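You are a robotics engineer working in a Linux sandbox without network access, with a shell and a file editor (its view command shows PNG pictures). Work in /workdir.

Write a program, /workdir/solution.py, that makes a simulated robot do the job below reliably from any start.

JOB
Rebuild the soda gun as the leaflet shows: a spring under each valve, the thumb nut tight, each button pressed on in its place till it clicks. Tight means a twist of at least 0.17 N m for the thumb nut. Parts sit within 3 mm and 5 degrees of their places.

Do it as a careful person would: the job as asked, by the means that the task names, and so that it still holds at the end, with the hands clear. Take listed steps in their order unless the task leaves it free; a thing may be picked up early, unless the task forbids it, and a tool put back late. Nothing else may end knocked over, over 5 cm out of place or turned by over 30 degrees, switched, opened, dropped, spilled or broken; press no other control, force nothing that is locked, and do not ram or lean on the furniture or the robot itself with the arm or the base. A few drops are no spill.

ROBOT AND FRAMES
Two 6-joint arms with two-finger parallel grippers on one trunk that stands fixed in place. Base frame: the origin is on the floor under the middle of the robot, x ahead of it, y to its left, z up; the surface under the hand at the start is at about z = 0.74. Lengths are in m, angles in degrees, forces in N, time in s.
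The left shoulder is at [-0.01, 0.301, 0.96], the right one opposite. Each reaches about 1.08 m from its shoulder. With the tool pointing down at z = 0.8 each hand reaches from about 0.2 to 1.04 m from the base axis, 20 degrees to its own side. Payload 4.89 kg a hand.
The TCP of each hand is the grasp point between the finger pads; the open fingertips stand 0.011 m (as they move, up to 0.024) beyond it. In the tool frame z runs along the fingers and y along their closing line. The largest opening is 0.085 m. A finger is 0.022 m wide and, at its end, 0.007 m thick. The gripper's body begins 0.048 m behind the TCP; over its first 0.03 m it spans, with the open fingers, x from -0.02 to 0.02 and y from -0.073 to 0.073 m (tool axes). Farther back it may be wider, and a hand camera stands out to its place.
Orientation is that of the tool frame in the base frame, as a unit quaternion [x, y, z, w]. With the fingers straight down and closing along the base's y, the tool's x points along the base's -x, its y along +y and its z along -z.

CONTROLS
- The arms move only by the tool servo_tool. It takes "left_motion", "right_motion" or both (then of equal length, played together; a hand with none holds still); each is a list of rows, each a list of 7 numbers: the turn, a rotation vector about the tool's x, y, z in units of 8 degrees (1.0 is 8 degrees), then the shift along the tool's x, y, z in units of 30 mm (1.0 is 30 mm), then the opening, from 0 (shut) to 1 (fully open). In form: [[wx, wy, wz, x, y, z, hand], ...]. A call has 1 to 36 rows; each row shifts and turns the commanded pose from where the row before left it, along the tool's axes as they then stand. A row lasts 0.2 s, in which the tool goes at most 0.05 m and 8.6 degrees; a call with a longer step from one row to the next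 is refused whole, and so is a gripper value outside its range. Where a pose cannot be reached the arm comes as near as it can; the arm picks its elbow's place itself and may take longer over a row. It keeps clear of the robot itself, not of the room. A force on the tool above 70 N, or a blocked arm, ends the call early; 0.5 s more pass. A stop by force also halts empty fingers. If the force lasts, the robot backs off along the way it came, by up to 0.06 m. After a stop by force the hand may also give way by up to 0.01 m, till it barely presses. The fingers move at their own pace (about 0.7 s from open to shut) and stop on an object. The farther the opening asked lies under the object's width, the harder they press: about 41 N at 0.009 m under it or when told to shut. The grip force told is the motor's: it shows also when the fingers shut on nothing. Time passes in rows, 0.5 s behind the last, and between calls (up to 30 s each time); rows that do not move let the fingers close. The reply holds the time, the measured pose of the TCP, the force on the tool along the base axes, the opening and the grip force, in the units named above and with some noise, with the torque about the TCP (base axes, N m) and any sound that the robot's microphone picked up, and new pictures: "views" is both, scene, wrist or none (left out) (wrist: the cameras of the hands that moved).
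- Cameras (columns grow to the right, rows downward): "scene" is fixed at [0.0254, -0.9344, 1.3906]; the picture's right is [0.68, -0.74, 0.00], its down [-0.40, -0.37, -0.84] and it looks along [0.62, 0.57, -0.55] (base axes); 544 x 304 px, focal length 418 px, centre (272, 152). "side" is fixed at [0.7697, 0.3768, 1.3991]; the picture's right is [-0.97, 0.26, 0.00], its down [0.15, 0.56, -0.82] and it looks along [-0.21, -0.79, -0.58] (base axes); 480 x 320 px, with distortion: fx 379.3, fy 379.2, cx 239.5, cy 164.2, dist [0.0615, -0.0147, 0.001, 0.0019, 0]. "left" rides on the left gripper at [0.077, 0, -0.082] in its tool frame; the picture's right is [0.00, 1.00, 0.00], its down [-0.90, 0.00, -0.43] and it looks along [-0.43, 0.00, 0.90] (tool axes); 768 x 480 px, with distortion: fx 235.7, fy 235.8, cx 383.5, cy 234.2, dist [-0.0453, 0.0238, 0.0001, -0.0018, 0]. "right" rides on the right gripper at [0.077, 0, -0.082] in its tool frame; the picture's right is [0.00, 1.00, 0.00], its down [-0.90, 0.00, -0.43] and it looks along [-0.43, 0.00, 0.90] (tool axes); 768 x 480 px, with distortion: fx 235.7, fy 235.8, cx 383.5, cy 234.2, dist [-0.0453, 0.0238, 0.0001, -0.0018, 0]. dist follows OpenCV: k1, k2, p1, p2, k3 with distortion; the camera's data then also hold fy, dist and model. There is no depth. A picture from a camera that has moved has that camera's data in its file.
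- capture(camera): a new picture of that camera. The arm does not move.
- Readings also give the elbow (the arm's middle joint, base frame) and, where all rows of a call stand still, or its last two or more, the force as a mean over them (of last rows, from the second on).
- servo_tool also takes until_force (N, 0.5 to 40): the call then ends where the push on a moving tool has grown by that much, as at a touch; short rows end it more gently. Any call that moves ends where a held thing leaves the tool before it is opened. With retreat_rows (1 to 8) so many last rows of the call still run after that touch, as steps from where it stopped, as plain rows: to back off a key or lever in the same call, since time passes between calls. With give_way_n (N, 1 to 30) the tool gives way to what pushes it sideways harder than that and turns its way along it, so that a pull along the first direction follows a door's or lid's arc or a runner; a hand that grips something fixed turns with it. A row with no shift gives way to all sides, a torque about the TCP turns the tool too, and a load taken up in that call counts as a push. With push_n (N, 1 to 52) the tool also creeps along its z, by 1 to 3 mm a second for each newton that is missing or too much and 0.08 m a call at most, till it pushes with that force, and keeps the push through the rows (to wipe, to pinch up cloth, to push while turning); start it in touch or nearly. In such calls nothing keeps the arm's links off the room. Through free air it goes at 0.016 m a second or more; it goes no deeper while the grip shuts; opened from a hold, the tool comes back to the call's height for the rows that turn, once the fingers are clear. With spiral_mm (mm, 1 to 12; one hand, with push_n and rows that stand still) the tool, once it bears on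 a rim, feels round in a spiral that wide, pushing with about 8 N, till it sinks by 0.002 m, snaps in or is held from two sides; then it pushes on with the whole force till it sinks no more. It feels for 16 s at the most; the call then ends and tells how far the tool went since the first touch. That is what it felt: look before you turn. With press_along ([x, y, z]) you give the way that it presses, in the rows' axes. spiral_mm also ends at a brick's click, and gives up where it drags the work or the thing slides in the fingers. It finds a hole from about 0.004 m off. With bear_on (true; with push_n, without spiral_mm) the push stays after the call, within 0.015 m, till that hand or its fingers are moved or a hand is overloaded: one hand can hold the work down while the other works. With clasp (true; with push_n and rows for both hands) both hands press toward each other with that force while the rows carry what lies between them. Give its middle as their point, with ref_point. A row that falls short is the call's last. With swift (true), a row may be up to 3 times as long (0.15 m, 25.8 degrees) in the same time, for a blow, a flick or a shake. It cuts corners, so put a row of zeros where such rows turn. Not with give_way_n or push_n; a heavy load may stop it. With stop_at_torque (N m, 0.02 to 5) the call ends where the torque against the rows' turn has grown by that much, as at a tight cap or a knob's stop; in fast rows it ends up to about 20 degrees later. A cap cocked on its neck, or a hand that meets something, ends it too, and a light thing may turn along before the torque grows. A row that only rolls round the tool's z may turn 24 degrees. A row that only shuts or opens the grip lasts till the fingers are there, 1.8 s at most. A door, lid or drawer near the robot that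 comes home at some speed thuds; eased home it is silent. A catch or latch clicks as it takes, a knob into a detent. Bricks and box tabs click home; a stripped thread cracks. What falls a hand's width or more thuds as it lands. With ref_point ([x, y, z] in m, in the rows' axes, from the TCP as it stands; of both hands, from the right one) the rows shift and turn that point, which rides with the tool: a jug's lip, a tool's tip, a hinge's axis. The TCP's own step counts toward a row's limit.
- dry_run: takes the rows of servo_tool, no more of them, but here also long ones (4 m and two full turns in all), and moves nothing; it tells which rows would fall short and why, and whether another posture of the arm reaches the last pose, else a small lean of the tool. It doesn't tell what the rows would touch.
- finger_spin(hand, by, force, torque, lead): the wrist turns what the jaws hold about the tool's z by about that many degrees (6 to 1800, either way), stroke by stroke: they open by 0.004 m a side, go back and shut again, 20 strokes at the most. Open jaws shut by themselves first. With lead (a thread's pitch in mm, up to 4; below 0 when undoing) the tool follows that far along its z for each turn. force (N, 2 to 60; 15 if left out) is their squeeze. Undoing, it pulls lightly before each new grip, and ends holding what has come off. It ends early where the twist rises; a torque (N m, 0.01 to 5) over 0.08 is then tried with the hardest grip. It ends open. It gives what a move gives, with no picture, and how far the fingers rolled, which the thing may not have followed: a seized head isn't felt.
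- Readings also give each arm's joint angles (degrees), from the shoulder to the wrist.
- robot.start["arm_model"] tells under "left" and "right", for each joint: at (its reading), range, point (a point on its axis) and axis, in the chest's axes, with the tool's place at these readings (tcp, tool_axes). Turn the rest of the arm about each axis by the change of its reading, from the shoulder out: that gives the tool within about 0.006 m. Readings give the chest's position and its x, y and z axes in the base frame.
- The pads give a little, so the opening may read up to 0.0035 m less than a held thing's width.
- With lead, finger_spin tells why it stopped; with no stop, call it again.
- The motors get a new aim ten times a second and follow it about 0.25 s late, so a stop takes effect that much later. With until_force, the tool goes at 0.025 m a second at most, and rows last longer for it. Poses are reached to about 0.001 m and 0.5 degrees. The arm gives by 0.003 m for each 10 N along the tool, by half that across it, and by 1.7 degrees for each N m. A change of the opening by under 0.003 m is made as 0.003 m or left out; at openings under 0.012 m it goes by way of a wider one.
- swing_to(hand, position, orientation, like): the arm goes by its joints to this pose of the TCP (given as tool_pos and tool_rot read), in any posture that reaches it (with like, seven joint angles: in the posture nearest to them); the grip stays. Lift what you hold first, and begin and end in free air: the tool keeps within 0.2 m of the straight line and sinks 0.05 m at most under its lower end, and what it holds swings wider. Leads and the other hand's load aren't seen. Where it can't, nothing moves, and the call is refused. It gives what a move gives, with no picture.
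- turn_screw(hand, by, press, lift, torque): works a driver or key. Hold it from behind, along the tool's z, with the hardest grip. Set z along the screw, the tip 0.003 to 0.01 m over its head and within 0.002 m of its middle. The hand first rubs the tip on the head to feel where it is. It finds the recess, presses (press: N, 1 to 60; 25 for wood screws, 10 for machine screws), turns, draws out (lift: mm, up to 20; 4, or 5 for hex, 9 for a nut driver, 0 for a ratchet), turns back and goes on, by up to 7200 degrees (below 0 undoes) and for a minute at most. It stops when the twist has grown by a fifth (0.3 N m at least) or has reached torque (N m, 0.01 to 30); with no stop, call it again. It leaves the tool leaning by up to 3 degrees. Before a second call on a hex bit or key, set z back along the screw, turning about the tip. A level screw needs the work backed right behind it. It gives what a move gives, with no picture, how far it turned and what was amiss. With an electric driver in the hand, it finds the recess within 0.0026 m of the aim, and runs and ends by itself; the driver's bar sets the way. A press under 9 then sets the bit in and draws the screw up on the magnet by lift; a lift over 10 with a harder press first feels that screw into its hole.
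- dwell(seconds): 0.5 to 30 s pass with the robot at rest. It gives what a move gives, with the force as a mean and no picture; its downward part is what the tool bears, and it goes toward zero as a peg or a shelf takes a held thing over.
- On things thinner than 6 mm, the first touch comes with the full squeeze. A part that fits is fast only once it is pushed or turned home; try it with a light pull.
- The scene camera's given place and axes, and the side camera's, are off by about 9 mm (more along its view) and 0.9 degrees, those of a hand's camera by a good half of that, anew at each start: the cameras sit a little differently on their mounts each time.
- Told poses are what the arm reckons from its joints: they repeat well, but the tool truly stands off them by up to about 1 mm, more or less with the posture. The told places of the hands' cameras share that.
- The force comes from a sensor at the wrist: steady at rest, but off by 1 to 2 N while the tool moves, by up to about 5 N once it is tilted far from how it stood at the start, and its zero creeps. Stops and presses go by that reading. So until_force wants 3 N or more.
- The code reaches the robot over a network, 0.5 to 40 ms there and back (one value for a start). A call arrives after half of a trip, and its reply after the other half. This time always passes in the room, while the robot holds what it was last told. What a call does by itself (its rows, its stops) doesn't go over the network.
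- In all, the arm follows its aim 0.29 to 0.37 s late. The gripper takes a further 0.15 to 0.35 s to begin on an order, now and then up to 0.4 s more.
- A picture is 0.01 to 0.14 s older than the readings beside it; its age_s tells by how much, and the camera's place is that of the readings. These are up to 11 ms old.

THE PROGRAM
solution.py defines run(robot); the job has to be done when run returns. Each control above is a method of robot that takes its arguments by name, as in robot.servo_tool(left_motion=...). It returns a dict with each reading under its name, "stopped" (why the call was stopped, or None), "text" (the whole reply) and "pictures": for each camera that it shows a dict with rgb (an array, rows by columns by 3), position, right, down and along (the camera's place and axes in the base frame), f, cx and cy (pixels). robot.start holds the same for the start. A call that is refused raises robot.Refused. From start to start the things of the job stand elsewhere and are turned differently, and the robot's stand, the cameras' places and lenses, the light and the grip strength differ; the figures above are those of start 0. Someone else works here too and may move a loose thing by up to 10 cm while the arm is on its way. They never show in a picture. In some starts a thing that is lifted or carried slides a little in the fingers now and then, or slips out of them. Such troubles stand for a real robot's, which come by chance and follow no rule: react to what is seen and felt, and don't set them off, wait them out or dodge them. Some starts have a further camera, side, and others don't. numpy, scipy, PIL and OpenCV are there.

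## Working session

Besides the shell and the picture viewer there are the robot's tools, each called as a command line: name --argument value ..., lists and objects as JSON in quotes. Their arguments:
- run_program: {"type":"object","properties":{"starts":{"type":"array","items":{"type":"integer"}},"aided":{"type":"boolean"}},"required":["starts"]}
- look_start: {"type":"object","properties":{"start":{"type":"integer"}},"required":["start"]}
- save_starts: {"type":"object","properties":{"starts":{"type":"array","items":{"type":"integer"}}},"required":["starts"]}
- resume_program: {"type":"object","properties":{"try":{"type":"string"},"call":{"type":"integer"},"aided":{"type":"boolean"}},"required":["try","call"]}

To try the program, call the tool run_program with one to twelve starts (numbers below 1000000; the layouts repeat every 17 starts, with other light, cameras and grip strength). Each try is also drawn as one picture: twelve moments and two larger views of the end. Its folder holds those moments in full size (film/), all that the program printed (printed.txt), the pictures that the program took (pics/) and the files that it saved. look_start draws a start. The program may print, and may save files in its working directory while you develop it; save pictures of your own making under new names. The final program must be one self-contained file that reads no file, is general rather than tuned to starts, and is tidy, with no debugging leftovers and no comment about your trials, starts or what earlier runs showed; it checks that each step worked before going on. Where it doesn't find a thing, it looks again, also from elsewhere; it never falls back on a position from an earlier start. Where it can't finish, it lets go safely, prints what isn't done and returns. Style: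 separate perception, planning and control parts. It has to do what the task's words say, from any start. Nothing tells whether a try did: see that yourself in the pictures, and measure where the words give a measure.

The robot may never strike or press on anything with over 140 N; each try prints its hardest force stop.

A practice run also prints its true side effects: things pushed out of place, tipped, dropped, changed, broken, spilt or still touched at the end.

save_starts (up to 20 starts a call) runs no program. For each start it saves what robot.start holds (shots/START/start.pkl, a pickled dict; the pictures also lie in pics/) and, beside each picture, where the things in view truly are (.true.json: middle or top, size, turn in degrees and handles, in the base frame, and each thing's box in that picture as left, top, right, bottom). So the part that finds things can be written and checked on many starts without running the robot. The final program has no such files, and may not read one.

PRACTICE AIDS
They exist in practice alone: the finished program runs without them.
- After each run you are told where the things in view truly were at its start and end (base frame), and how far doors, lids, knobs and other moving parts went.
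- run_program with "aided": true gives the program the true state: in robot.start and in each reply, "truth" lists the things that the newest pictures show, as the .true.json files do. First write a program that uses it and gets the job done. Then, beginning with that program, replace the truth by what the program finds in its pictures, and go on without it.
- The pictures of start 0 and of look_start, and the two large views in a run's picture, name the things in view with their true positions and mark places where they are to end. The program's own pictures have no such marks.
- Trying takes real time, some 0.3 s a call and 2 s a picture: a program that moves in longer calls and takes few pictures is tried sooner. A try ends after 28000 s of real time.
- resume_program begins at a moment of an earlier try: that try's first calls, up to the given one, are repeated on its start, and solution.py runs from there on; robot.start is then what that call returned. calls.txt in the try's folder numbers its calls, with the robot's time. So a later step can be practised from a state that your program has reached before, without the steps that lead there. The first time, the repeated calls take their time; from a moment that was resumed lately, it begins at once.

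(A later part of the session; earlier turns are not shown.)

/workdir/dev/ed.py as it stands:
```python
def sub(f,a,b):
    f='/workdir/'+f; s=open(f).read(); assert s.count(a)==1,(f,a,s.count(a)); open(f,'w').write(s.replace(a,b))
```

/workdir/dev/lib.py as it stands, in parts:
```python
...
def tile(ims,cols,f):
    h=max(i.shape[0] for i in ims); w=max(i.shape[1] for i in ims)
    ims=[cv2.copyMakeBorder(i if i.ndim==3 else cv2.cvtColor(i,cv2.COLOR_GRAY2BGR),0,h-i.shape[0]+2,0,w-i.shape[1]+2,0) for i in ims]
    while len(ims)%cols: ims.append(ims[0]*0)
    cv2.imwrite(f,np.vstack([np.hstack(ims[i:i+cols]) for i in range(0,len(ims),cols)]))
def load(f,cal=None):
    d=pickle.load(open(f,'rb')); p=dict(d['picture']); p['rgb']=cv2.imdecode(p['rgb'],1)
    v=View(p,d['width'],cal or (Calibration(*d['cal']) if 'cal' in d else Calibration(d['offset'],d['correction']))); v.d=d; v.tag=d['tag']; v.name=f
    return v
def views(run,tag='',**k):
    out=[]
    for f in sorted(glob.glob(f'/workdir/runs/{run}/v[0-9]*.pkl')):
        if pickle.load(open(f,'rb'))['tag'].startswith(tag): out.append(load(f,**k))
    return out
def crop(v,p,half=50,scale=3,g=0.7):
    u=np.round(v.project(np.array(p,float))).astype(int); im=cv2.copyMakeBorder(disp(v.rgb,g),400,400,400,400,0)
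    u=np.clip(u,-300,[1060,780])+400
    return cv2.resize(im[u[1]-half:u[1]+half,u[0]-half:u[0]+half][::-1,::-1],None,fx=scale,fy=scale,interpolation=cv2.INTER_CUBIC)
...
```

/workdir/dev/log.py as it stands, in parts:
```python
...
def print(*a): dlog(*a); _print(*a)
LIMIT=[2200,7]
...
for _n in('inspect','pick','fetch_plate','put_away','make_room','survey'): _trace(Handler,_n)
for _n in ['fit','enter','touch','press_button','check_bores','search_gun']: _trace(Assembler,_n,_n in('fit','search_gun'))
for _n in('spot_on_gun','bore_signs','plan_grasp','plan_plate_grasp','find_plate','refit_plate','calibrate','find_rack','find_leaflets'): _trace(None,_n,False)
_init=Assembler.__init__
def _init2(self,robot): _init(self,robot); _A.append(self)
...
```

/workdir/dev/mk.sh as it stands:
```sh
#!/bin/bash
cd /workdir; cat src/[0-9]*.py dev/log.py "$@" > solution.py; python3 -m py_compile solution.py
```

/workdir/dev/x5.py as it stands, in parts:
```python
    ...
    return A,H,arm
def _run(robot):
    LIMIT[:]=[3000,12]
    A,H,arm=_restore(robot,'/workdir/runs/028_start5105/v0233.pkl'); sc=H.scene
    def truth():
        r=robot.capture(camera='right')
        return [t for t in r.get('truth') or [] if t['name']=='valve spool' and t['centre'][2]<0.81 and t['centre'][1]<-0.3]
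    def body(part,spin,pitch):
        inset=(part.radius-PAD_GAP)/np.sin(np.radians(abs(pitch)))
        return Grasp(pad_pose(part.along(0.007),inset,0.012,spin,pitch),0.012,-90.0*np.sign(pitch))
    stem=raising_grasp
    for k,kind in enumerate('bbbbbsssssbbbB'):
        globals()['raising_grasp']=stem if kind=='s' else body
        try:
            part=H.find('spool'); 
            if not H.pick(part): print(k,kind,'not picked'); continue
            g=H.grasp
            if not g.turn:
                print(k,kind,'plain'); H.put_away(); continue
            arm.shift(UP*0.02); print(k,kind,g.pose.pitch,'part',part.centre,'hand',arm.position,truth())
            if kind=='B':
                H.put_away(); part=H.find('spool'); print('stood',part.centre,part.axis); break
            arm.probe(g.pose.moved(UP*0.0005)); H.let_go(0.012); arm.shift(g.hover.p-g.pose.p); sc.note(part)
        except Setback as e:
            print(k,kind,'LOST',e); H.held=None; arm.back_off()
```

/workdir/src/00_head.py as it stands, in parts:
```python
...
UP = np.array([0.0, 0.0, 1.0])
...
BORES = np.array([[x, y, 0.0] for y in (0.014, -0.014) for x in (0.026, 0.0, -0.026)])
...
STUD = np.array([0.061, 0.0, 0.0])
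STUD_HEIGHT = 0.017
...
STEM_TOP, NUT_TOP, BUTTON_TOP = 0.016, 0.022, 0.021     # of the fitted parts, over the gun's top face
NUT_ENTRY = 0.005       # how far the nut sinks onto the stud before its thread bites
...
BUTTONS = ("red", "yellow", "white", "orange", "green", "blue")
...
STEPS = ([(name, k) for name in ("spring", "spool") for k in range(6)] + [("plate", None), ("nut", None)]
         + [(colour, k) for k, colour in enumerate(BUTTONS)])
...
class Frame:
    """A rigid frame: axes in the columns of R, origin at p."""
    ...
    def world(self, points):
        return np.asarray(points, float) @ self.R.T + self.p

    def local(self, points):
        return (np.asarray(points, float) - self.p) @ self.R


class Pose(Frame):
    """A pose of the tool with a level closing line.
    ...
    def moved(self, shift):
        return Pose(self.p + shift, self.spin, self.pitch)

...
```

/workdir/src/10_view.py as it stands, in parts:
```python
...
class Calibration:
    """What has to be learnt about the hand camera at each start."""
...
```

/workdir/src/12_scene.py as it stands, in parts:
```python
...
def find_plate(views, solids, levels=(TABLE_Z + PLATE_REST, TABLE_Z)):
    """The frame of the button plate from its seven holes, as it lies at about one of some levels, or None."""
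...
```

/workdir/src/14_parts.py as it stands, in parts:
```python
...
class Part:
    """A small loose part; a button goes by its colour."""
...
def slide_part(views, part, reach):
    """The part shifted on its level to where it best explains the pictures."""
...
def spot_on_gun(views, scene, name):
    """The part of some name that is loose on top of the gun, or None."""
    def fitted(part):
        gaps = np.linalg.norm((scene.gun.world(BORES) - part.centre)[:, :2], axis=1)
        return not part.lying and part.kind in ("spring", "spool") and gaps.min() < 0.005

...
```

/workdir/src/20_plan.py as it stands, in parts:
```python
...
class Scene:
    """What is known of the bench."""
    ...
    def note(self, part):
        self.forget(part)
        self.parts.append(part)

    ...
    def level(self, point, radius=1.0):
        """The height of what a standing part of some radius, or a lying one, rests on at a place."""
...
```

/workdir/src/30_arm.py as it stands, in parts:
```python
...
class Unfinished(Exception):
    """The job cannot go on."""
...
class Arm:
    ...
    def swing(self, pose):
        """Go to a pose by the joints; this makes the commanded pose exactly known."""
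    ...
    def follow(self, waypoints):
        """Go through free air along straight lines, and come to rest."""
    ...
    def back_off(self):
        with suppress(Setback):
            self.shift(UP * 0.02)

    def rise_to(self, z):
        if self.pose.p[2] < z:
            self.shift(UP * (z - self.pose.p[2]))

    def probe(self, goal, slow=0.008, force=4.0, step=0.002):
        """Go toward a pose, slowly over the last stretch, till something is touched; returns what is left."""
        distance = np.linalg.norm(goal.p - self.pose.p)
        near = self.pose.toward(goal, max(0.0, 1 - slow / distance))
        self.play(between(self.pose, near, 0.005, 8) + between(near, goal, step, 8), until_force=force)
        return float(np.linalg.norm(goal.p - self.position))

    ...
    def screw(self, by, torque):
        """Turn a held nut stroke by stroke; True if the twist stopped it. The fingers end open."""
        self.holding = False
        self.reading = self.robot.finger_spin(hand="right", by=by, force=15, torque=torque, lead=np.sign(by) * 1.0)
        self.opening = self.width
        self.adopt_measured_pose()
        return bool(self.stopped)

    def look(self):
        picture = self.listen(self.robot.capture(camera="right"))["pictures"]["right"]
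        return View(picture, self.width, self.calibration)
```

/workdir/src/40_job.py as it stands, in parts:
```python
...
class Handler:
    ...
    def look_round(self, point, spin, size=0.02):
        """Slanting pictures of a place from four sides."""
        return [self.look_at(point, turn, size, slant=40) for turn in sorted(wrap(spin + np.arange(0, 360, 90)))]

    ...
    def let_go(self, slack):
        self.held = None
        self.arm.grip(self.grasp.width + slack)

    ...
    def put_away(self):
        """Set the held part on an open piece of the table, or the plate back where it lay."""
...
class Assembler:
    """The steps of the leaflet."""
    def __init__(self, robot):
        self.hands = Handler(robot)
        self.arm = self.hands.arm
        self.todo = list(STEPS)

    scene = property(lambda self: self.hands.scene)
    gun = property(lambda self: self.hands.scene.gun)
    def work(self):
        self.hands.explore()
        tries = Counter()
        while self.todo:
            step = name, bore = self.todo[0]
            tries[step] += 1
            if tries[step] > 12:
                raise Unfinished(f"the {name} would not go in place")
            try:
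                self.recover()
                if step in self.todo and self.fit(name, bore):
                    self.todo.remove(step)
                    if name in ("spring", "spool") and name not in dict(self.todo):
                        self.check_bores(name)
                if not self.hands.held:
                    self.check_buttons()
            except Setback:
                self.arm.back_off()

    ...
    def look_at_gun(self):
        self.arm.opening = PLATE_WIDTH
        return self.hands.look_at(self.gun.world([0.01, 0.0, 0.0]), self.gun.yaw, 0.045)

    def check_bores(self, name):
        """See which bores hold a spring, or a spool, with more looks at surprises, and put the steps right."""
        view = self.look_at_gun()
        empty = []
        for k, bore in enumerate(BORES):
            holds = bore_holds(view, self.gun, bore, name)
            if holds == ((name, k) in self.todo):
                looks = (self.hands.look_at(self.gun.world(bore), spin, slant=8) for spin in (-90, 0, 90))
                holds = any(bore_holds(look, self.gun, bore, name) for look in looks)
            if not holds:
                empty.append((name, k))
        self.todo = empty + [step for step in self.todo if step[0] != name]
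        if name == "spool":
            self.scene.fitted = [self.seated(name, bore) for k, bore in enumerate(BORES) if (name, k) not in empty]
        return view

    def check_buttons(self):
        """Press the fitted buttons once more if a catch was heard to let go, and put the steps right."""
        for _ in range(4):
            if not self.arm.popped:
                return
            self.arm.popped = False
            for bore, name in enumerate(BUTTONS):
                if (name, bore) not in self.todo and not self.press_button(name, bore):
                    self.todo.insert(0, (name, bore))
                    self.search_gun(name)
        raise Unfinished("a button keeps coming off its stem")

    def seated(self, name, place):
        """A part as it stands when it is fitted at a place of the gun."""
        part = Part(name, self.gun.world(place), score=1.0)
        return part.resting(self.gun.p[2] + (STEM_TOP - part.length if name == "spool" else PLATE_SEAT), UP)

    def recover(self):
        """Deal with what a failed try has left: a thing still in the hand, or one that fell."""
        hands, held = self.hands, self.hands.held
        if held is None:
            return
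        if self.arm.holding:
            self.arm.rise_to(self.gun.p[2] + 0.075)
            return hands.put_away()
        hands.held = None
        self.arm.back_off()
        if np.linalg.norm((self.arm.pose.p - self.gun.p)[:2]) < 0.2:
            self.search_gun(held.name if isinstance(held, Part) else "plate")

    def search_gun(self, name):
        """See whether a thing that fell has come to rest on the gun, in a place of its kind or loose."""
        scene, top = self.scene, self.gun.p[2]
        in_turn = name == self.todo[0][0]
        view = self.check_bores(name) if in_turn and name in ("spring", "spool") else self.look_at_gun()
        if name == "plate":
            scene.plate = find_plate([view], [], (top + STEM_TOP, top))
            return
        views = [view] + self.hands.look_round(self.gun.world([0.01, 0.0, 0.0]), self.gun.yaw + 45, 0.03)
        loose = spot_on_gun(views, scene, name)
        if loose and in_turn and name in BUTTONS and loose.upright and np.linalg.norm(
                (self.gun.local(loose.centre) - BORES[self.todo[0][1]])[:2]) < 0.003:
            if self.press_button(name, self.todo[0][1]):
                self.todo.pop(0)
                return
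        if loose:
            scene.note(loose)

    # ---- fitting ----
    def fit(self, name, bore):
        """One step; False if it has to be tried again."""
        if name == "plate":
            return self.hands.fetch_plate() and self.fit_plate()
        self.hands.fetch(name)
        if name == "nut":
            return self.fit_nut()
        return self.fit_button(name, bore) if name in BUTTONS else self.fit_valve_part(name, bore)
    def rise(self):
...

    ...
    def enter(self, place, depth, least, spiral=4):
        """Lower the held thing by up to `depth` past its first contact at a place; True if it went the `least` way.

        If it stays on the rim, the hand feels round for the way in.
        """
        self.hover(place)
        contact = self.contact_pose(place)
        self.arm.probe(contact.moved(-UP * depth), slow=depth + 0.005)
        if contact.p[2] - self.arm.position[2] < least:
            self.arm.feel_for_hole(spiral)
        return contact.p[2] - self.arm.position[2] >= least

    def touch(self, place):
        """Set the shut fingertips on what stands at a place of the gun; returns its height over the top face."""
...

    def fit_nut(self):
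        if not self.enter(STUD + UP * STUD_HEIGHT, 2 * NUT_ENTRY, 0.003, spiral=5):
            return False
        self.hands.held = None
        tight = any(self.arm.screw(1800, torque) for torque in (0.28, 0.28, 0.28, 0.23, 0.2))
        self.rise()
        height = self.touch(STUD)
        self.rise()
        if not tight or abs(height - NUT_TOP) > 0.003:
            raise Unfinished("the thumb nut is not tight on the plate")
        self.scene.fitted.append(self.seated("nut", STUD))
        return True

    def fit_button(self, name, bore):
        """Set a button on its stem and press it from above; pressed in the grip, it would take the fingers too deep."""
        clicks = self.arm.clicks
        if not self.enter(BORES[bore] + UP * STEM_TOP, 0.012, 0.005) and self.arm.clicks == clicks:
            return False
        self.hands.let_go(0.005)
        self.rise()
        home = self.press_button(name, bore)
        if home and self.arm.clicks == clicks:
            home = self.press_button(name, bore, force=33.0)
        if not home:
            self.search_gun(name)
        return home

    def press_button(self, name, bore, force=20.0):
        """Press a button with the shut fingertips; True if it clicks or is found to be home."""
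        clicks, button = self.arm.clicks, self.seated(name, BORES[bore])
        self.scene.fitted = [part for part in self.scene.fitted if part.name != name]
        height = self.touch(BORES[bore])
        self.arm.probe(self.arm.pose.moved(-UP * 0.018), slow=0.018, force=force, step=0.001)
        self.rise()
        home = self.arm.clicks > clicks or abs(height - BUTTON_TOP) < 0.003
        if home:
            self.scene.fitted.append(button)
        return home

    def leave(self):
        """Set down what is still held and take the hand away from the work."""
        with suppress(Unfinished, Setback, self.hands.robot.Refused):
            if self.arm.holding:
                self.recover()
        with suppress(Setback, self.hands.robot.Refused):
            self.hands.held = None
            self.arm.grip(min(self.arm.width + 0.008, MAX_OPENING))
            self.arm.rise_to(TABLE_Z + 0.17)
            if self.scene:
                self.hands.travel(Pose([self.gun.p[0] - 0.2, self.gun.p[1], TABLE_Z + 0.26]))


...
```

View /tmp/a.png

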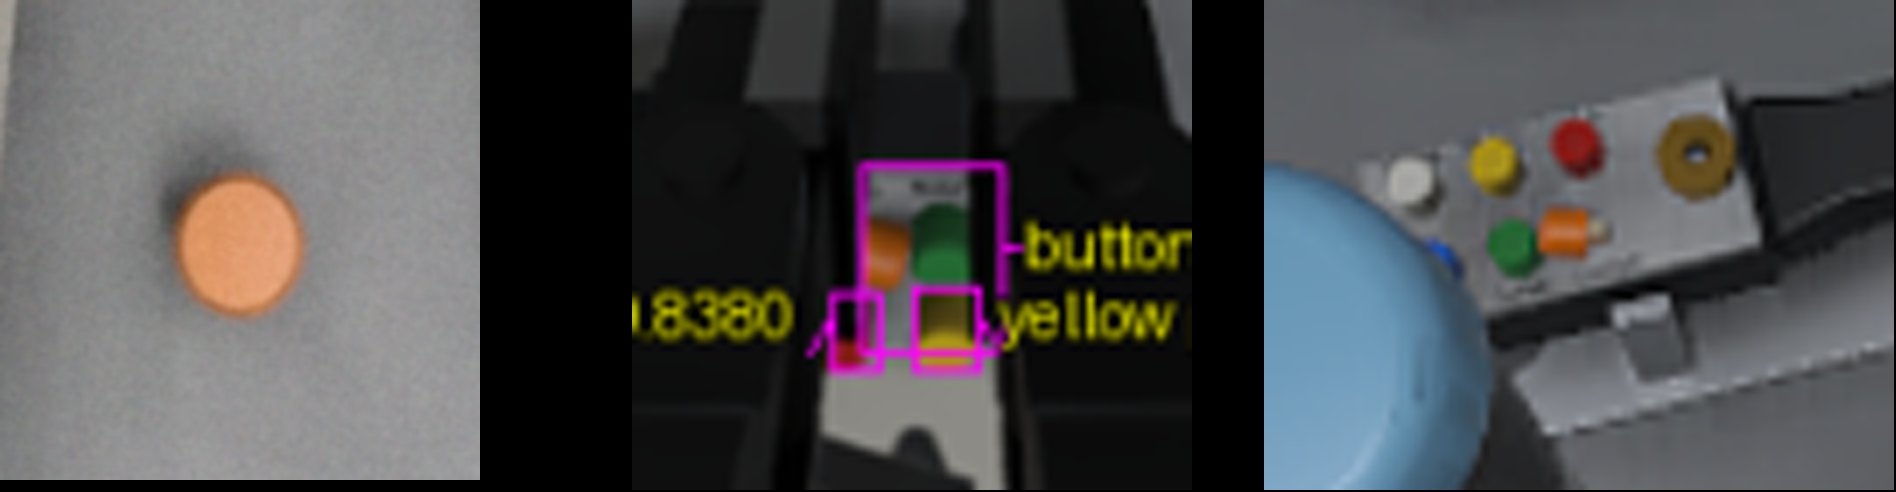

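```bash
cd /workdir; python3 - <<'E'
s=open('/workdir/dev/x5.py').read()
open('/workdir/dev/restore.py','w').write(s[:s.index('def _run(robot)')])
E
cat > dev/x6.py <<'E'
def _run(robot):
    LIMIT[:]=[3000,12]
    d=_pk.load(open('/workdir/runs/028_start5102/v0297.pkl','rb'))
    A=Assembler(robot); H=A.hands; arm=A.arm
    arm.calibration=Calibration(*d['cal']); s=d['scene']; fr=lambda f: f and Frame.level(*f)
    H.scene=Scene(fr(s['gun']),[(fr(f),w) for f,w in s['leaflets']],fr(s['rack']),fr(s['rest']),fr(s['plate']),s['clutter'].astype(float),[Part(*p) for p in s['parts']],[Part(*p) for p in s.get('fitted',[])],s.get('covered',False))
    arm.opening=0.0; arm.holding=True
    def truth(tag):
        arm.look(); t=robot.truth or []
        print(tag,arm.position,[(x['name'][:6],x['centre'],x.get('tilt'),x.get('foot_top_z')) for x in t if x['name'].startswith('orange') or 'spool' in x['name'] and abs(x['centre'][0]-0.726)<0.004 and abs(x['centre'][1]+0.195)<0.004])
    truth('hover')
    arm.swing(Pose(arm.pose.p,round(arm.pose.spin/90)*90+0.07)); print('spin',arm.pose.spin)
    base=np.array([*A.gun.world(BORES[3])[:2],0.878])
    for dx,dy in [(0,0),(0,-1),(0,-2),(0,-3),(0,-4),(0,-5),(0,1),(0,2),(0,3),(0,4),(1,0),(2,0),(3,0),(-1,0),(-2,0),(-3,0),(1.5,-2),(-1.5,-2),(1.5,2),(-1.5,2)]:
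        p=Pose(base+[dx/1000,dy/1000,0],arm.pose.spin); arm.follow([p])
        arm.probe(p.moved(-UP*0.0105),slow=0.0105); print(dx,dy,arm.position,arm.reading['right_wrist_force'],bool(arm.stopped),arm.reading.get('heard'))
        arm.rise_to(0.878)
    arm.rise_to(0.891); truth('end')
E
dev/mk.sh dev/restore.py dev/x6.py
```

```text
(no output)
```

resume_program --try "028_start5102" --call 302 --aided true

```text
start 5102: the program ran to its end; ended at 922 s after 82 calls; force stops 0; side effects: sg button5 is still touched; picture: runs/030_start5102/film.png
truly, at the start (base frame, m): valve spring middle [0.86, -0.068, 0.748], turned 126.0 degrees; valve spool middle [0.604, 0.0, 0.754], turned -68.0 degrees; valve spring middle [0.454, -0.175, 0.748], turned -74.0 degrees; valve spring middle [0.656, -0.181, 0.748], turned -153.0 degrees; valve spool middle [0.645, -0.454, 0.754], turned -165.0 degrees; valve spring middle [0.932, -0.071, 0.748], turned -63.0 degrees; valve spool middle [0.68, -0.237, 0.754], turned 129.0 degrees; valve spring middle [0.684, -0.615, 0.748], turned 81.0 degrees; valve spool middle [0.402, -0.105, 0.754], turned -165.0 degrees; valve spring middle [0.713, -0.484, 0.748], turned 32.0 degrees; valve spool middle [0.65, -0.515, 0.754], turned 15.0 degrees; button plate middle [0.729, -0.057, 0.756], turned 4.0 degrees; thumb nut middle [0.513, -0.248, 0.748], turned -5.0 degrees; white push button middle [0.568, -0.419, 0.747], turned 127.0 degrees; yellow push button middle [0.585, -0.501, 0.747], turned -91.0 degrees; red push button middle [0.402, -0.337, 0.747], turned -25.0 degrees
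truly, at the end (base frame, m): valve spring middle [0.726, -0.143, 0.805], turned 126.0 degrees; valve spool middle [0.727, -0.168, 0.827], turned -68.0 degrees; valve spring middle [0.755, -0.195, 0.805], turned -76.0 degrees; valve spool middle [0.727, -0.142, 0.827], turned -4.0 degrees; valve spring middle [0.754, -0.143, 0.805], turned 136.0 degrees; valve spool middle [0.755, -0.168, 0.827], turned -166.0 degrees; valve spring middle [0.755, -0.169, 0.805], turned -98.0 degrees; valve spool middle [0.727, -0.195, 0.827], turned -151.0 degrees; valve spring middle [0.726, -0.169, 0.805], turned 71.0 degrees; valve spool middle [0.755, -0.194, 0.827], turned -165.0 degrees; valve spring middle [0.726, -0.195, 0.805], turned 38.0 degrees; valve spool middle [0.755, -0.142, 0.827], turned 11.0 degrees; button plate middle [0.741, -0.183, 0.828], turned -90.0 degrees; thumb nut middle [0.74, -0.23, 0.839], turned -99.0 degrees; white push button middle [0.755, -0.142, 0.838], turned 127.0 degrees; yellow push button middle [0.755, -0.168, 0.838], turned -90.0 degrees
hover [ 0.7263 -0.1938  0.8909] [('valve ', [0.727, -0.194, 0.827], 0, [0.813, 0.841])]
spin -89.93
0 0 [ 0.7263 -0.1936  0.8724] [0.1, 0.0, 1.3] True None
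0 -1 [ 0.7265 -0.1943  0.8725] [-0.2, 0.0, 1.2] True None
0 -2 [ 0.7264 -0.1949  0.8724] [0.4, -0.4, 1.3] True None
0 -3 [ 0.7268 -0.1961  0.8728] [-0.2, -0.1, 1.9] True None
0 -4 [ 0.7266 -0.1972  0.8724] [-0.1, -0.2, 1.8] True None
0 -5 [ 0.7265 -0.1984  0.8672] [0.2, -0.7, 0.4] False None
0 1 [ 0.7267 -0.1925  0.8717] [-0.4, -0.1, 1.8] True None
0 2 [ 0.7272 -0.1915  0.8708] [0.0, 0.1, 1.6] True None
0 3 [ 0.7269 -0.1903  0.8702] [0.1, -0.1, 1.4] True None
0 4 [ 0.7273 -0.1894  0.8696] [0.1, 0.2, 1.3] True None
1 0 [ 0.7276 -0.1935  0.872 ] [0.2, -0.4, 1.6] True None
2 0 [ 0.7289 -0.1936  0.8721] [0.1, -0.1, 1.4] True None
3 0 [ 0.7299 -0.1937  0.872 ] [-0.1, -0.1, 1.0] True None
-1 0 [ 0.7254 -0.1932  0.8717] [-0.2, 0.0, 1.6] True None
-2 0 [ 0.725  -0.1927  0.8717] [-0.1, 0.0, 1.9] True None
-3 0 [ 0.7237 -0.1929  0.872 ] [-0.1, 0.1, 1.4] True None
1.5 -2 [ 0.728  -0.1948  0.8725] [0.1, -0.1, 2.1] True None
-1.5 -2 [ 0.7257 -0.1953  0.8726] [0.1, -0.3, 2.1] True None
1.5 2 [ 0.7284 -0.1911  0.8711] [0.4, -0.3, 1.5] True None
-1.5 2 [ 0.7251 -0.1913  0.8711] [0.1, -0.4, 1.6] True None
end [ 0.7253 -0.1914  0.8905] [('valve ', [0.727, -0.195, 0.827], 0, [0.813, 0.841])]
```

```bash
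cd /workdir; cat runs/030*/printed.txt
```

```text
hover [ 0.7263 -0.1938  0.8909] [('valve ', [0.727, -0.194, 0.827], 0, [0.813, 0.841])]
spin -89.93
0 0 [ 0.7263 -0.1936  0.8724] [0.1, 0.0, 1.3] True None
0 -1 [ 0.7265 -0.1943  0.8725] [-0.2, 0.0, 1.2] True None
0 -2 [ 0.7264 -0.1949  0.8724] [0.4, -0.4, 1.3] True None
0 -3 [ 0.7268 -0.1961  0.8728] [-0.2, -0.1, 1.9] True None
0 -4 [ 0.7266 -0.1972  0.8724] [-0.1, -0.2, 1.8] True None
0 -5 [ 0.7265 -0.1984  0.8672] [0.2, -0.7, 0.4] False None
0 1 [ 0.7267 -0.1925  0.8717] [-0.4, -0.1, 1.8] True None
0 2 [ 0.7272 -0.1915  0.8708] [0.0, 0.1, 1.6] True None
0 3 [ 0.7269 -0.1903  0.8702] [0.1, -0.1, 1.4] True None
0 4 [ 0.7273 -0.1894  0.8696] [0.1, 0.2, 1.3] True None
1 0 [ 0.7276 -0.1935  0.872 ] [0.2, -0.4, 1.6] True None
2 0 [ 0.7289 -0.1936  0.8721] [0.1, -0.1, 1.4] True None
3 0 [ 0.7299 -0.1937  0.872 ] [-0.1, -0.1, 1.0] True None
-1 0 [ 0.7254 -0.1932  0.8717] [-0.2, 0.0, 1.6] True None
-2 0 [ 0.725  -0.1927  0.8717] [-0.1, 0.0, 1.9] True None
-3 0 [ 0.7237 -0.1929  0.872 ] [-0.1, 0.1, 1.4] True None
1.5 -2 [ 0.728  -0.1948  0.8725] [0.1, -0.1, 2.1] True None
-1.5 -2 [ 0.7257 -0.1953  0.8726] [0.1, -0.3, 2.1] True None
1.5 2 [ 0.7284 -0.1911  0.8711] [0.4, -0.3, 1.5] True None
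-1.5 2 [ 0.7251 -0.1913  0.8711] [0.1, -0.4, 1.6] True None
end [ 0.7253 -0.1914  0.8905] [('valve ', [0.727, -0.195, 0.827], 0, [0.813, 0.841])]
```

```bash
cd /workdir; cat > dev/y3.py <<'E'
exec(open('/workdir/dev/lib.py').read())
vs=views('030_start5102'); ims=[]
for v in vs:
    tool=v.tool; c=tool.world([0,0,0.025]); print(v.name,tool.p,c)
    part=Part('orange',c)
    for sh in (0,):
        f=slide_part([v],part,0.009); print(f.centre-c,f.score)
    ims.append(crop(v,c,70,5))
tile(ims,2,'/tmp/a.png')
E
python3 dev/y3.py; tail -1 runs/030*/log.txt; sed -n 1,217p src/10_view.py | grep -n "def \|class "
```

```text
/workdir/runs/030_start5102/v0001.pkl [ 0.7266 -0.1927  0.8911] [ 0.7266 -0.1928  0.8661]
[ 0.0008 -0.0053  0.    ] 0.4263879954814911
/workdir/runs/030_start5102/v0082.pkl [ 0.7255 -0.1905  0.8905] [ 0.7255 -0.1906  0.8655]
[0.0008 0.0023 0.    ] 0.42195484042167664
END calls 82 clock 922 real 319 cpu 2
5:class Calibration:
12:class View:
15:    def __init__(self, picture, opening, calibration):
28:    def correct(self, correction):
35:    def edges(self):
39:    def scale(self, point):
43:    def project(self, points):
54:    def rays(self, pixels):
60:    def at_height(self, point, z):
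65:    def sample(self, points, image=None, interpolation=cv2.INTER_CUBIC):
70:    def outline(self, corners):
74:    def visible(self, grid, solids=()):
87:def box_corners(low, high):
91:def hand_silhouette(opening):
103:def level_grid(centre, half, step):
109:def paint(image, grid, points, value):
116:def fit_hole(view, centre, radius, search, normal=UP):
134:def fit_level_frame(model, seen):
142:def match_holes(view, grid, holes, radius, solids=()):
168:def find_gun(view, near, half):
181:def bore_pixels(view, gun, reach):
195:def calibrate(views, gun):
201:    def frame(q):
204:    def residual(q, seen):
```

View /tmp/a.png

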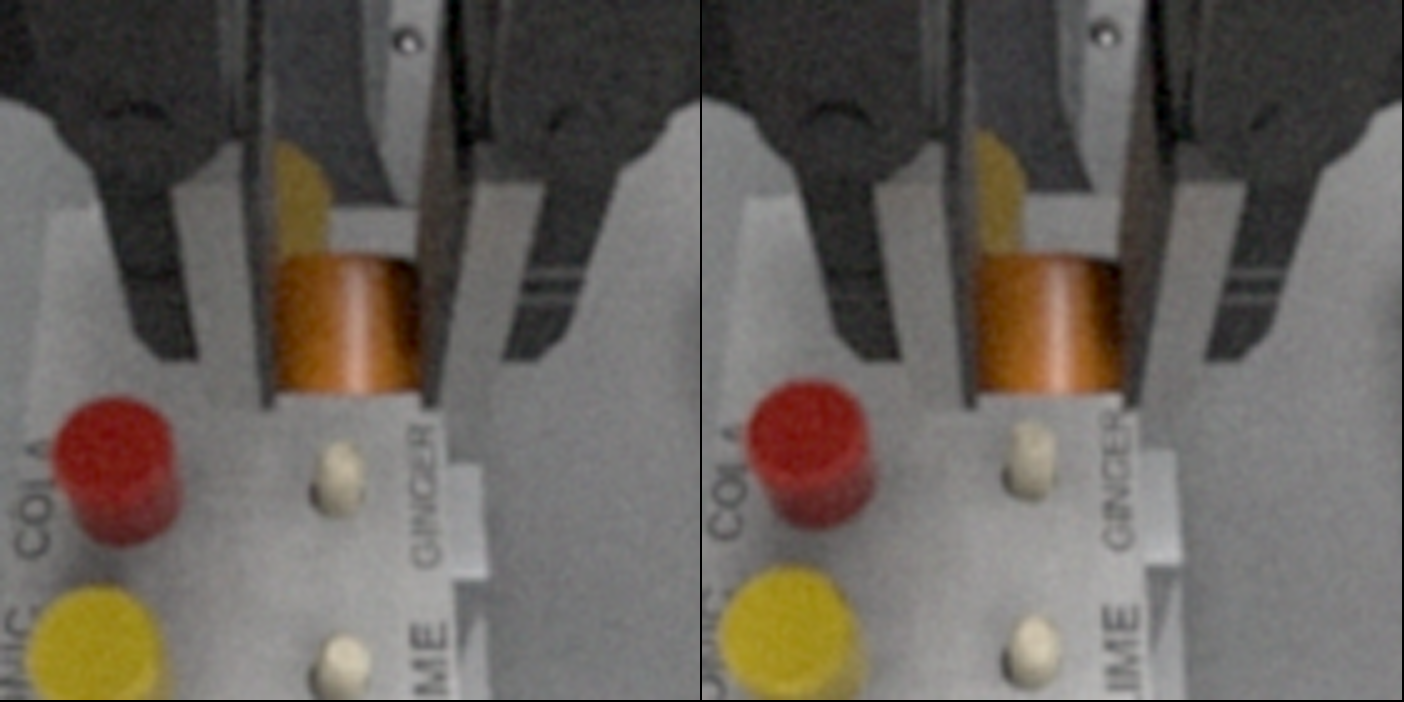

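```bash
cd /workdir; for L in runs/02[0-8]*/log.txt; do echo -n "$L fits $(grep -c '^> enter' $L) lost $(grep -c '^EXC fit Setback the held' $L): "; grep -A14 spiral_mm $L | grep 'spiral_mm\|^> fit' | sed 's/.*first touch.: \(\[[^]]*\]\).*/\1/; s/^> fit (., \([a-z]*\), .*) -> \([A-Za-z]*\).*/\1 \2;/' | tr '\n' ' '; echo; done | cut -c1-300
```

```text
runs/020_start23/log.txt fits 20 lost 1: 
runs/021_start2/log.txt fits 6 lost 7: 
runs/022_start3407/log.txt fits 20 lost 0: [-0.0001, -0.0026, 0.0] spring True; 
runs/022_start3408/log.txt fits 20 lost 1: [-0.0001, -0.0002, 0.0] spring True; 
runs/023_start3402/log.txt fits 20 lost 2: 
runs/023_start3404/log.txt fits 20 lost 2: 
runs/023_start3405/log.txt fits 20 lost 0: [-0.0002, -0.0018, 0.0001] spring True; 
runs/023_start3409/log.txt fits 20 lost 0: [-0.0018, -0.0008, 0.0001] spring True; 
runs/024_start3410/log.txt fits 20 lost 0: 
runs/024_start3411/log.txt fits 20 lost 1: 
runs/024_start3412/log.txt fits 20 lost 0: [0.0005, 0.0003, -0.0118] spool True; 
runs/024_start3413/log.txt fits 20 lost 0: 
runs/025_start3409/log.txt fits 20 lost 0: 
runs/025_start3411/log.txt fits 20 lost 0: 
runs/025_start3414/log.txt fits 20 lost 0: [-0.0018, -0.0011, 0.0001] spring True; [-0.0002, -0.0003, -0.0065] spring True; 
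runs/025_start3415/log.txt fits 20 lost 0: 
runs/026_start3400/log.txt fits 20 lost 0: [0.0001, -0.0016, -0.0084] spring True; 
runs/026_start3406/log.txt fits 20 lost 0: 
runs/026_start3409/log.txt fits 20 lost 0: 
runs/026_start3416/log.txt fits 20 lost 0: [0.0017, -0.0007, 0.0001] spring True; 
runs/027_start3409/log.txt fits 0 lost 0: 
runs/028_start5101/log.txt fits 20 lost 2: 
runs/028_start5102/log.txt fits 21 lost 0: [0.0007, -0.0022, 0.0001] spring True; [0.0005, -0.0007, -0.0044] nut True; [-0.0039, 0.0057, -0.0044] [0.0001, 0.0017, -0.0068] green False; [0.0021, 0.0005, 0.0002] green True; 
runs/028_start5103/log.txt fits 20 lost 1: [-0.0004, 0.0004, -0.0067] spring True; [-0.0003, 0.0, -0.0064] spring True; [-0.0017, 0.0009, 0.0001] spool True; 
runs/028_start5105/log.txt fits 11 lost 3: [-0.0012, -0.0019, 0.0001] spring True; 
runs/028_start5108/log.txt fits 20 lost 0: [0.0005, 0.0005, 0.0] nut True; 
runs/028_start5113/log.txt fits 20 lost 2: 
```

```bash
cd /workdir; cat > /tmp/e.py <<'E'
exec(open('/workdir/dev/ed.py').read())
f='src/40_job.py'
sub(f,'''        self.todo = list(STEPS)
''','''        self.todo = list(STEPS)
        self.tries = Counter()
''')
sub(f,'''        tries = Counter()
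        while self.todo:
            step = name, bore = self.todo[0]
            tries[step] += 1
            if tries[step] > 12:''','''        while self.todo:
            step = name, bore = self.todo[0]
            self.tries[step] += 1
            if self.tries[step] > 12:''')
sub(f,'''                        self.check_bores(name)
                if not self.hands.held:''','''                        self.check_bores(name)
                        if name in dict(self.todo):
                            self.search_gun(name)
                if not self.hands.held:''')
sub(f,'''            self.scene.fitted = [self.seated(name, bore) for k, bore in enumerate(BORES) if (name, k) not in empty]
        return view
''','''            self.scene.fitted = [self.seated(name, bore) for k, bore in enumerate(BORES) if (name, k) not in empty]
''')
sub(f,'''                if (name, bore) not in self.todo and not self.press_button(name, bore):
                    self.todo.insert(0, (name, bore))
                    self.search_gun(name)
        raise Unfinished("a button keeps coming off its stem")
''','''                if (name, bore) not in self.todo and not self.check_button(name, bore):
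                    self.todo.insert(0, (name, bore))
        raise Unfinished("a button keeps coming off its stem")

    def check_button(self, name, bore):
        """See and feel whether a button is on its stem, and press it hard; if it is astray, note where."""
        scene, button = self.scene, self.seated(name, BORES[bore])
        scene.fitted = [part for part in scene.fitted if part.name != name]
        seen = self.look_for(name)
        if seen and not (seen.upright and np.linalg.norm((seen.centre - button.centre)[:2]) < 0.003):
            scene.note(seen)
        elif self.press_button(bore, force=33.0):
            scene.fitted.append(button)
        return button in scene.fitted
''')
s=open(f).read()
a=s.index('    def recover(self)'); b=s.index('    # ---- fitting ----')
s=s[:a]+'''    def recover(self):
        """Deal with what a failed try has left: a thing still in the hand, or one that fell."""
        hands, held, step = self.hands, self.hands.held, self.todo[0]
        if held is None:
            return
        if self.arm.holding:
            self.rise()
            return hands.put_away()
        hands.held = None
        self.arm.back_off()
        if np.linalg.norm((self.arm.pose.p - self.gun.p)[:2]) > 0.2:
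            return
        name = held.name if isinstance(held, Part) else "plate"
        if name == step[0] and name in BUTTONS:
            if self.check_button(*step):
                self.todo.remove(step)
            return
        if name == step[0] and name in ("spring", "spool"):
            self.check_bores(name)
        self.search_gun(name)

    def look_for(self, name):
        """The part of some name that is on top of the gun and not in a bore, or None."""
        views = [self.look_at_gun()] + self.hands.look_round(self.gun.world([0.01, 0.0, 0.0]), self.gun.yaw + 45, 0.03)
        return spot_on_gun(views, self.scene, name)

    def search_gun(self, name):
        """Note a thing that fell, if it has come to rest on top of the gun."""
        if name == "plate":
            self.scene.plate = find_plate([self.look_at_gun()], [], (self.gun.p[2] + STEM_TOP, self.gun.p[2]))
        elif loose := self.look_for(name):
            self.scene.note(loose)

'''+s[b:]
a=s.index('    def fit_nut(self)'); b=s.index('    def leave(self)')
s=s[:a]+'''    def fit_nut(self):
        if not self.enter(STUD + UP * STUD_HEIGHT, 2 * NUT_ENTRY, 0.003, spiral=5):
            return False
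        self.hands.held = None
        tight = any(self.arm.screw(1800, torque) for torque in (0.28, 0.28, 0.28, 0.23, 0.2))
        self.rise()
        height = self.touch(STUD)
        self.rise()
        if tight and height > NUT_TOP + 0.003:
            raise Unfinished("the thumb nut has jammed on its stud")
        if not tight or height < NUT_TOP - 0.003:
            self.search_gun("nut")
            return False
        self.scene.fitted.append(self.seated("nut", STUD))
        return True

    def fit_button(self, name, bore):
        """Set a button on its stem and press it from above; pressed in the grip, it would take the fingers too deep.

        The stem gives way under a feeling hand, so a button that misses it is rather grasped anew.
        """
        clicks, spiral = self.arm.clicks, 3 if self.tries[name, bore] > 3 else 0
        if not self.enter(BORES[bore] + UP * STEM_TOP, 0.012, 0.005, spiral) and self.arm.clicks == clicks:
            return False
        self.hands.let_go(0.005)
        self.rise()
        self.press_button(bore, force=20.0)
        if self.arm.clicks == clicks:
            return self.check_button(name, bore)
        self.scene.fitted.append(self.seated(name, BORES[bore]))
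        return True

    def press_button(self, bore, force):
        """Press on a stem with the shut fingertips; True if there is a click, or a button as low as a fitted one."""
        clicks, height = self.arm.clicks, self.touch(BORES[bore])
        if height > BUTTON_TOP - 0.003:
            self.arm.probe(self.arm.pose.moved(-UP * 0.018), slow=0.018, force=force, step=0.001)
        self.rise()
        return self.arm.clicks > clicks or abs(height - BUTTON_TOP) < 0.003

'''+s[b:]
open(f,'w').write(s)
sub(f,'''        if contact.p[2] - self.arm.position[2] < least:
            self.arm.feel''','''        if spiral and contact.p[2] - self.arm.position[2] < least:
            self.arm.feel''')
sub(f,'''If it stays on the rim, the hand feels round for the way in.''','''If it stays on the rim, the hand feels round for the way in, up to `spiral` millimetres away.''')
sub('dev/log.py',"'check_bores','search_gun']","'check_bores','search_gun','check_button']")
sub('dev/log.py',"_init=Assembler.__init__","""_hover=Assembler.hover
def _hover2(self,place):
    _hover(self,place); h=self.hands.held
    if isinstance(h,Part):
        self.arm.look(); _pk.dump((h.name,h.centre,h.axis),open('h%04d.pkl'%self.arm.robot.n,'wb'))
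Assembler.hover=_hover2
_init=Assembler.__init__""")
E
python3 /tmp/e.py; dev/mk.sh; cat dev/m1.py; sed -n '/def leave/,$p' src/40_job.py
```

```text
exec(open('/workdir/dev/lib.py').read())
# kinematic mock: exercises the button code without pictures
v=views('025_start3414','inspect red')[0]; sc=sceneof(v)
class R:
    class Refused(Exception): pass
    def __init__(s):
        s.f=Frame(Pose(np.zeros(3),-90).R,sc.gun.p+UP*0.1); s.w=0.016; s.start=s.rep(); s.n=0
    def rep(s,**k):
        sp=bearing(s.f.R[:,1])-90
        return {**{'right_tool_pos':s.f.p.tolist(),'right_tool_rot':Rotation.from_matrix(s.f.R).as_quat().tolist(),'right_joint angles':[0,0,0,0,0,0,-sp],'right_width':s.w,'stopped':None},**k}
    def swing_to(s,hand,position,orientation,like): s.f=Frame(Rotation.from_quat(orientation).as_matrix(),position); return s.rep()
    def servo_tool(s,right_motion,**o):
        for r in right_motion:
            s.f=Frame(s.f.R@Rotation.from_rotvec(np.array(r[:3])*8,degrees=True).as_matrix(),s.f.world(np.array(r[3:6])*0.03)); s.w=max(r[6]*0.085,s.hold)
        floor=sc.gun.p[2]+0.0204+fingertip(0)
        if o.get('until_force') and s.w==0 and s.f.p[2]<floor:
            s.f.p[2]=floor; return s.rep(stopped='x',heard=s.sounds.pop(0) if o['until_force']>10 and s.sounds else None)
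        return s.rep()
r=R(); r.hold=0.016; r.sounds=['snap','snap, pop',None,'snap']
A=Assembler(r); A.hands.scene=sc; A.hands.explore=lambda:None; A.todo=[('red',0),('yellow',1)]
def fetch(name):
    p=Part(name,np.array([0.6,-0.3,0.747])); g=plain_grasp(p,-90,0); A.hands.grasp=g
    A.hands.held=replace(p,centre=g.pose.local(p.centre),axis=p.axis@g.pose.R); A.arm.holding=True; A.arm.opening=0.0; r.hold=0.016
A.hands.fetch=fetch
lg=A.hands.let_go
def let(s): r.hold=0; lg(s)
A.hands.let_go=let
pb=A.press_button
A.press_button=lambda *a,**k:(lambda x:(print(a,k,x),x)[1])(pb(*a,**k))
A.work(); A.leave(); print(A.todo,[p.name for p in sc.fitted])
    def leave(self):
        """Set down what is still held and take the hand away from the work."""
        with suppress(Unfinished, Setback, self.hands.robot.Refused):
            if self.arm.holding:
                self.recover()
        with suppress(Setback, self.hands.robot.Refused):
            self.hands.held = None
            self.arm.grip(min(self.arm.width + 0.008, MAX_OPENING))
            self.arm.rise_to(TABLE_Z + 0.17)
            if self.scene:
                self.hands.travel(Pose([self.gun.p[0] - 0.2, self.gun.p[1], TABLE_Z + 0.26]))


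def run(robot):
    assembler = Assembler(robot)
    try:
        assembler.work()
    except (Unfinished, Setback, robot.Refused) as reason:
        left = ", ".join(f"{name} button" if name in BUTTONS else name if bore is None else f"{name} {bore + 1}"
                         for name, bore in assembler.todo)
        print(f"Stopped: {reason}. Not done: {left}.")
    assembler.leave()
```

```bash
cd /workdir; cat > /tmp/e.py <<'E'
exec(open('/workdir/dev/ed.py').read())
f='src/40_job.py'
sub(f,'''        if tight and height > NUT_TOP + 0.003:
            raise Unfinished("the thumb nut has jammed on its stud")
        if not tight or height < NUT_TOP - 0.003:
            self.search_gun("nut")
            return False
        self.scene.fitted.append(self.seated("nut", STUD))
        return True
''','''        if tight and abs(height - NUT_TOP) < 0.003:
            self.scene.fitted.append(self.seated("nut", STUD))
            return True
        if seen := self.look_for("nut"):
            if self.stands_at(seen, STUD):
                raise Unfinished("the thumb nut does not come tight on the plate")
            self.scene.note(seen)
        return False
''')
sub(f,'''        if seen and not (seen.upright and np.linalg.norm((seen.centre - button.centre)[:2]) < 0.003):''','''        if seen and not self.stands_at(seen, BORES[bore]):''')
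sub(f,'''    def recover(self):''','''    def stands_at(self, part, place):
        return part.upright and np.linalg.norm((self.gun.local(part.centre) - place)[:2]) < 0.004

    def recover(self):''')
sub('dev/m1.py',"pb=A.press_button","A.look_for=lambda name:None\npb=A.press_button")
E
python3 /tmp/e.py; dev/mk.sh; python3 dev/m1.py
```

```text
(0,) {'force': 20.0} True
(1,) {'force': 20.0} True
(0,) {'force': 33.0} True
(1,) {'force': 33.0} True
(2,) {'force': 33.0} True
(3,) {'force': 33.0} True
(4,) {'force': 33.0} True
(5,) {'force': 33.0} True
[] ['spool', 'spool', 'spool', 'spool', 'spool', 'spool', 'nut', 'red', 'yellow', 'white', 'orange', 'green', 'blue']
```

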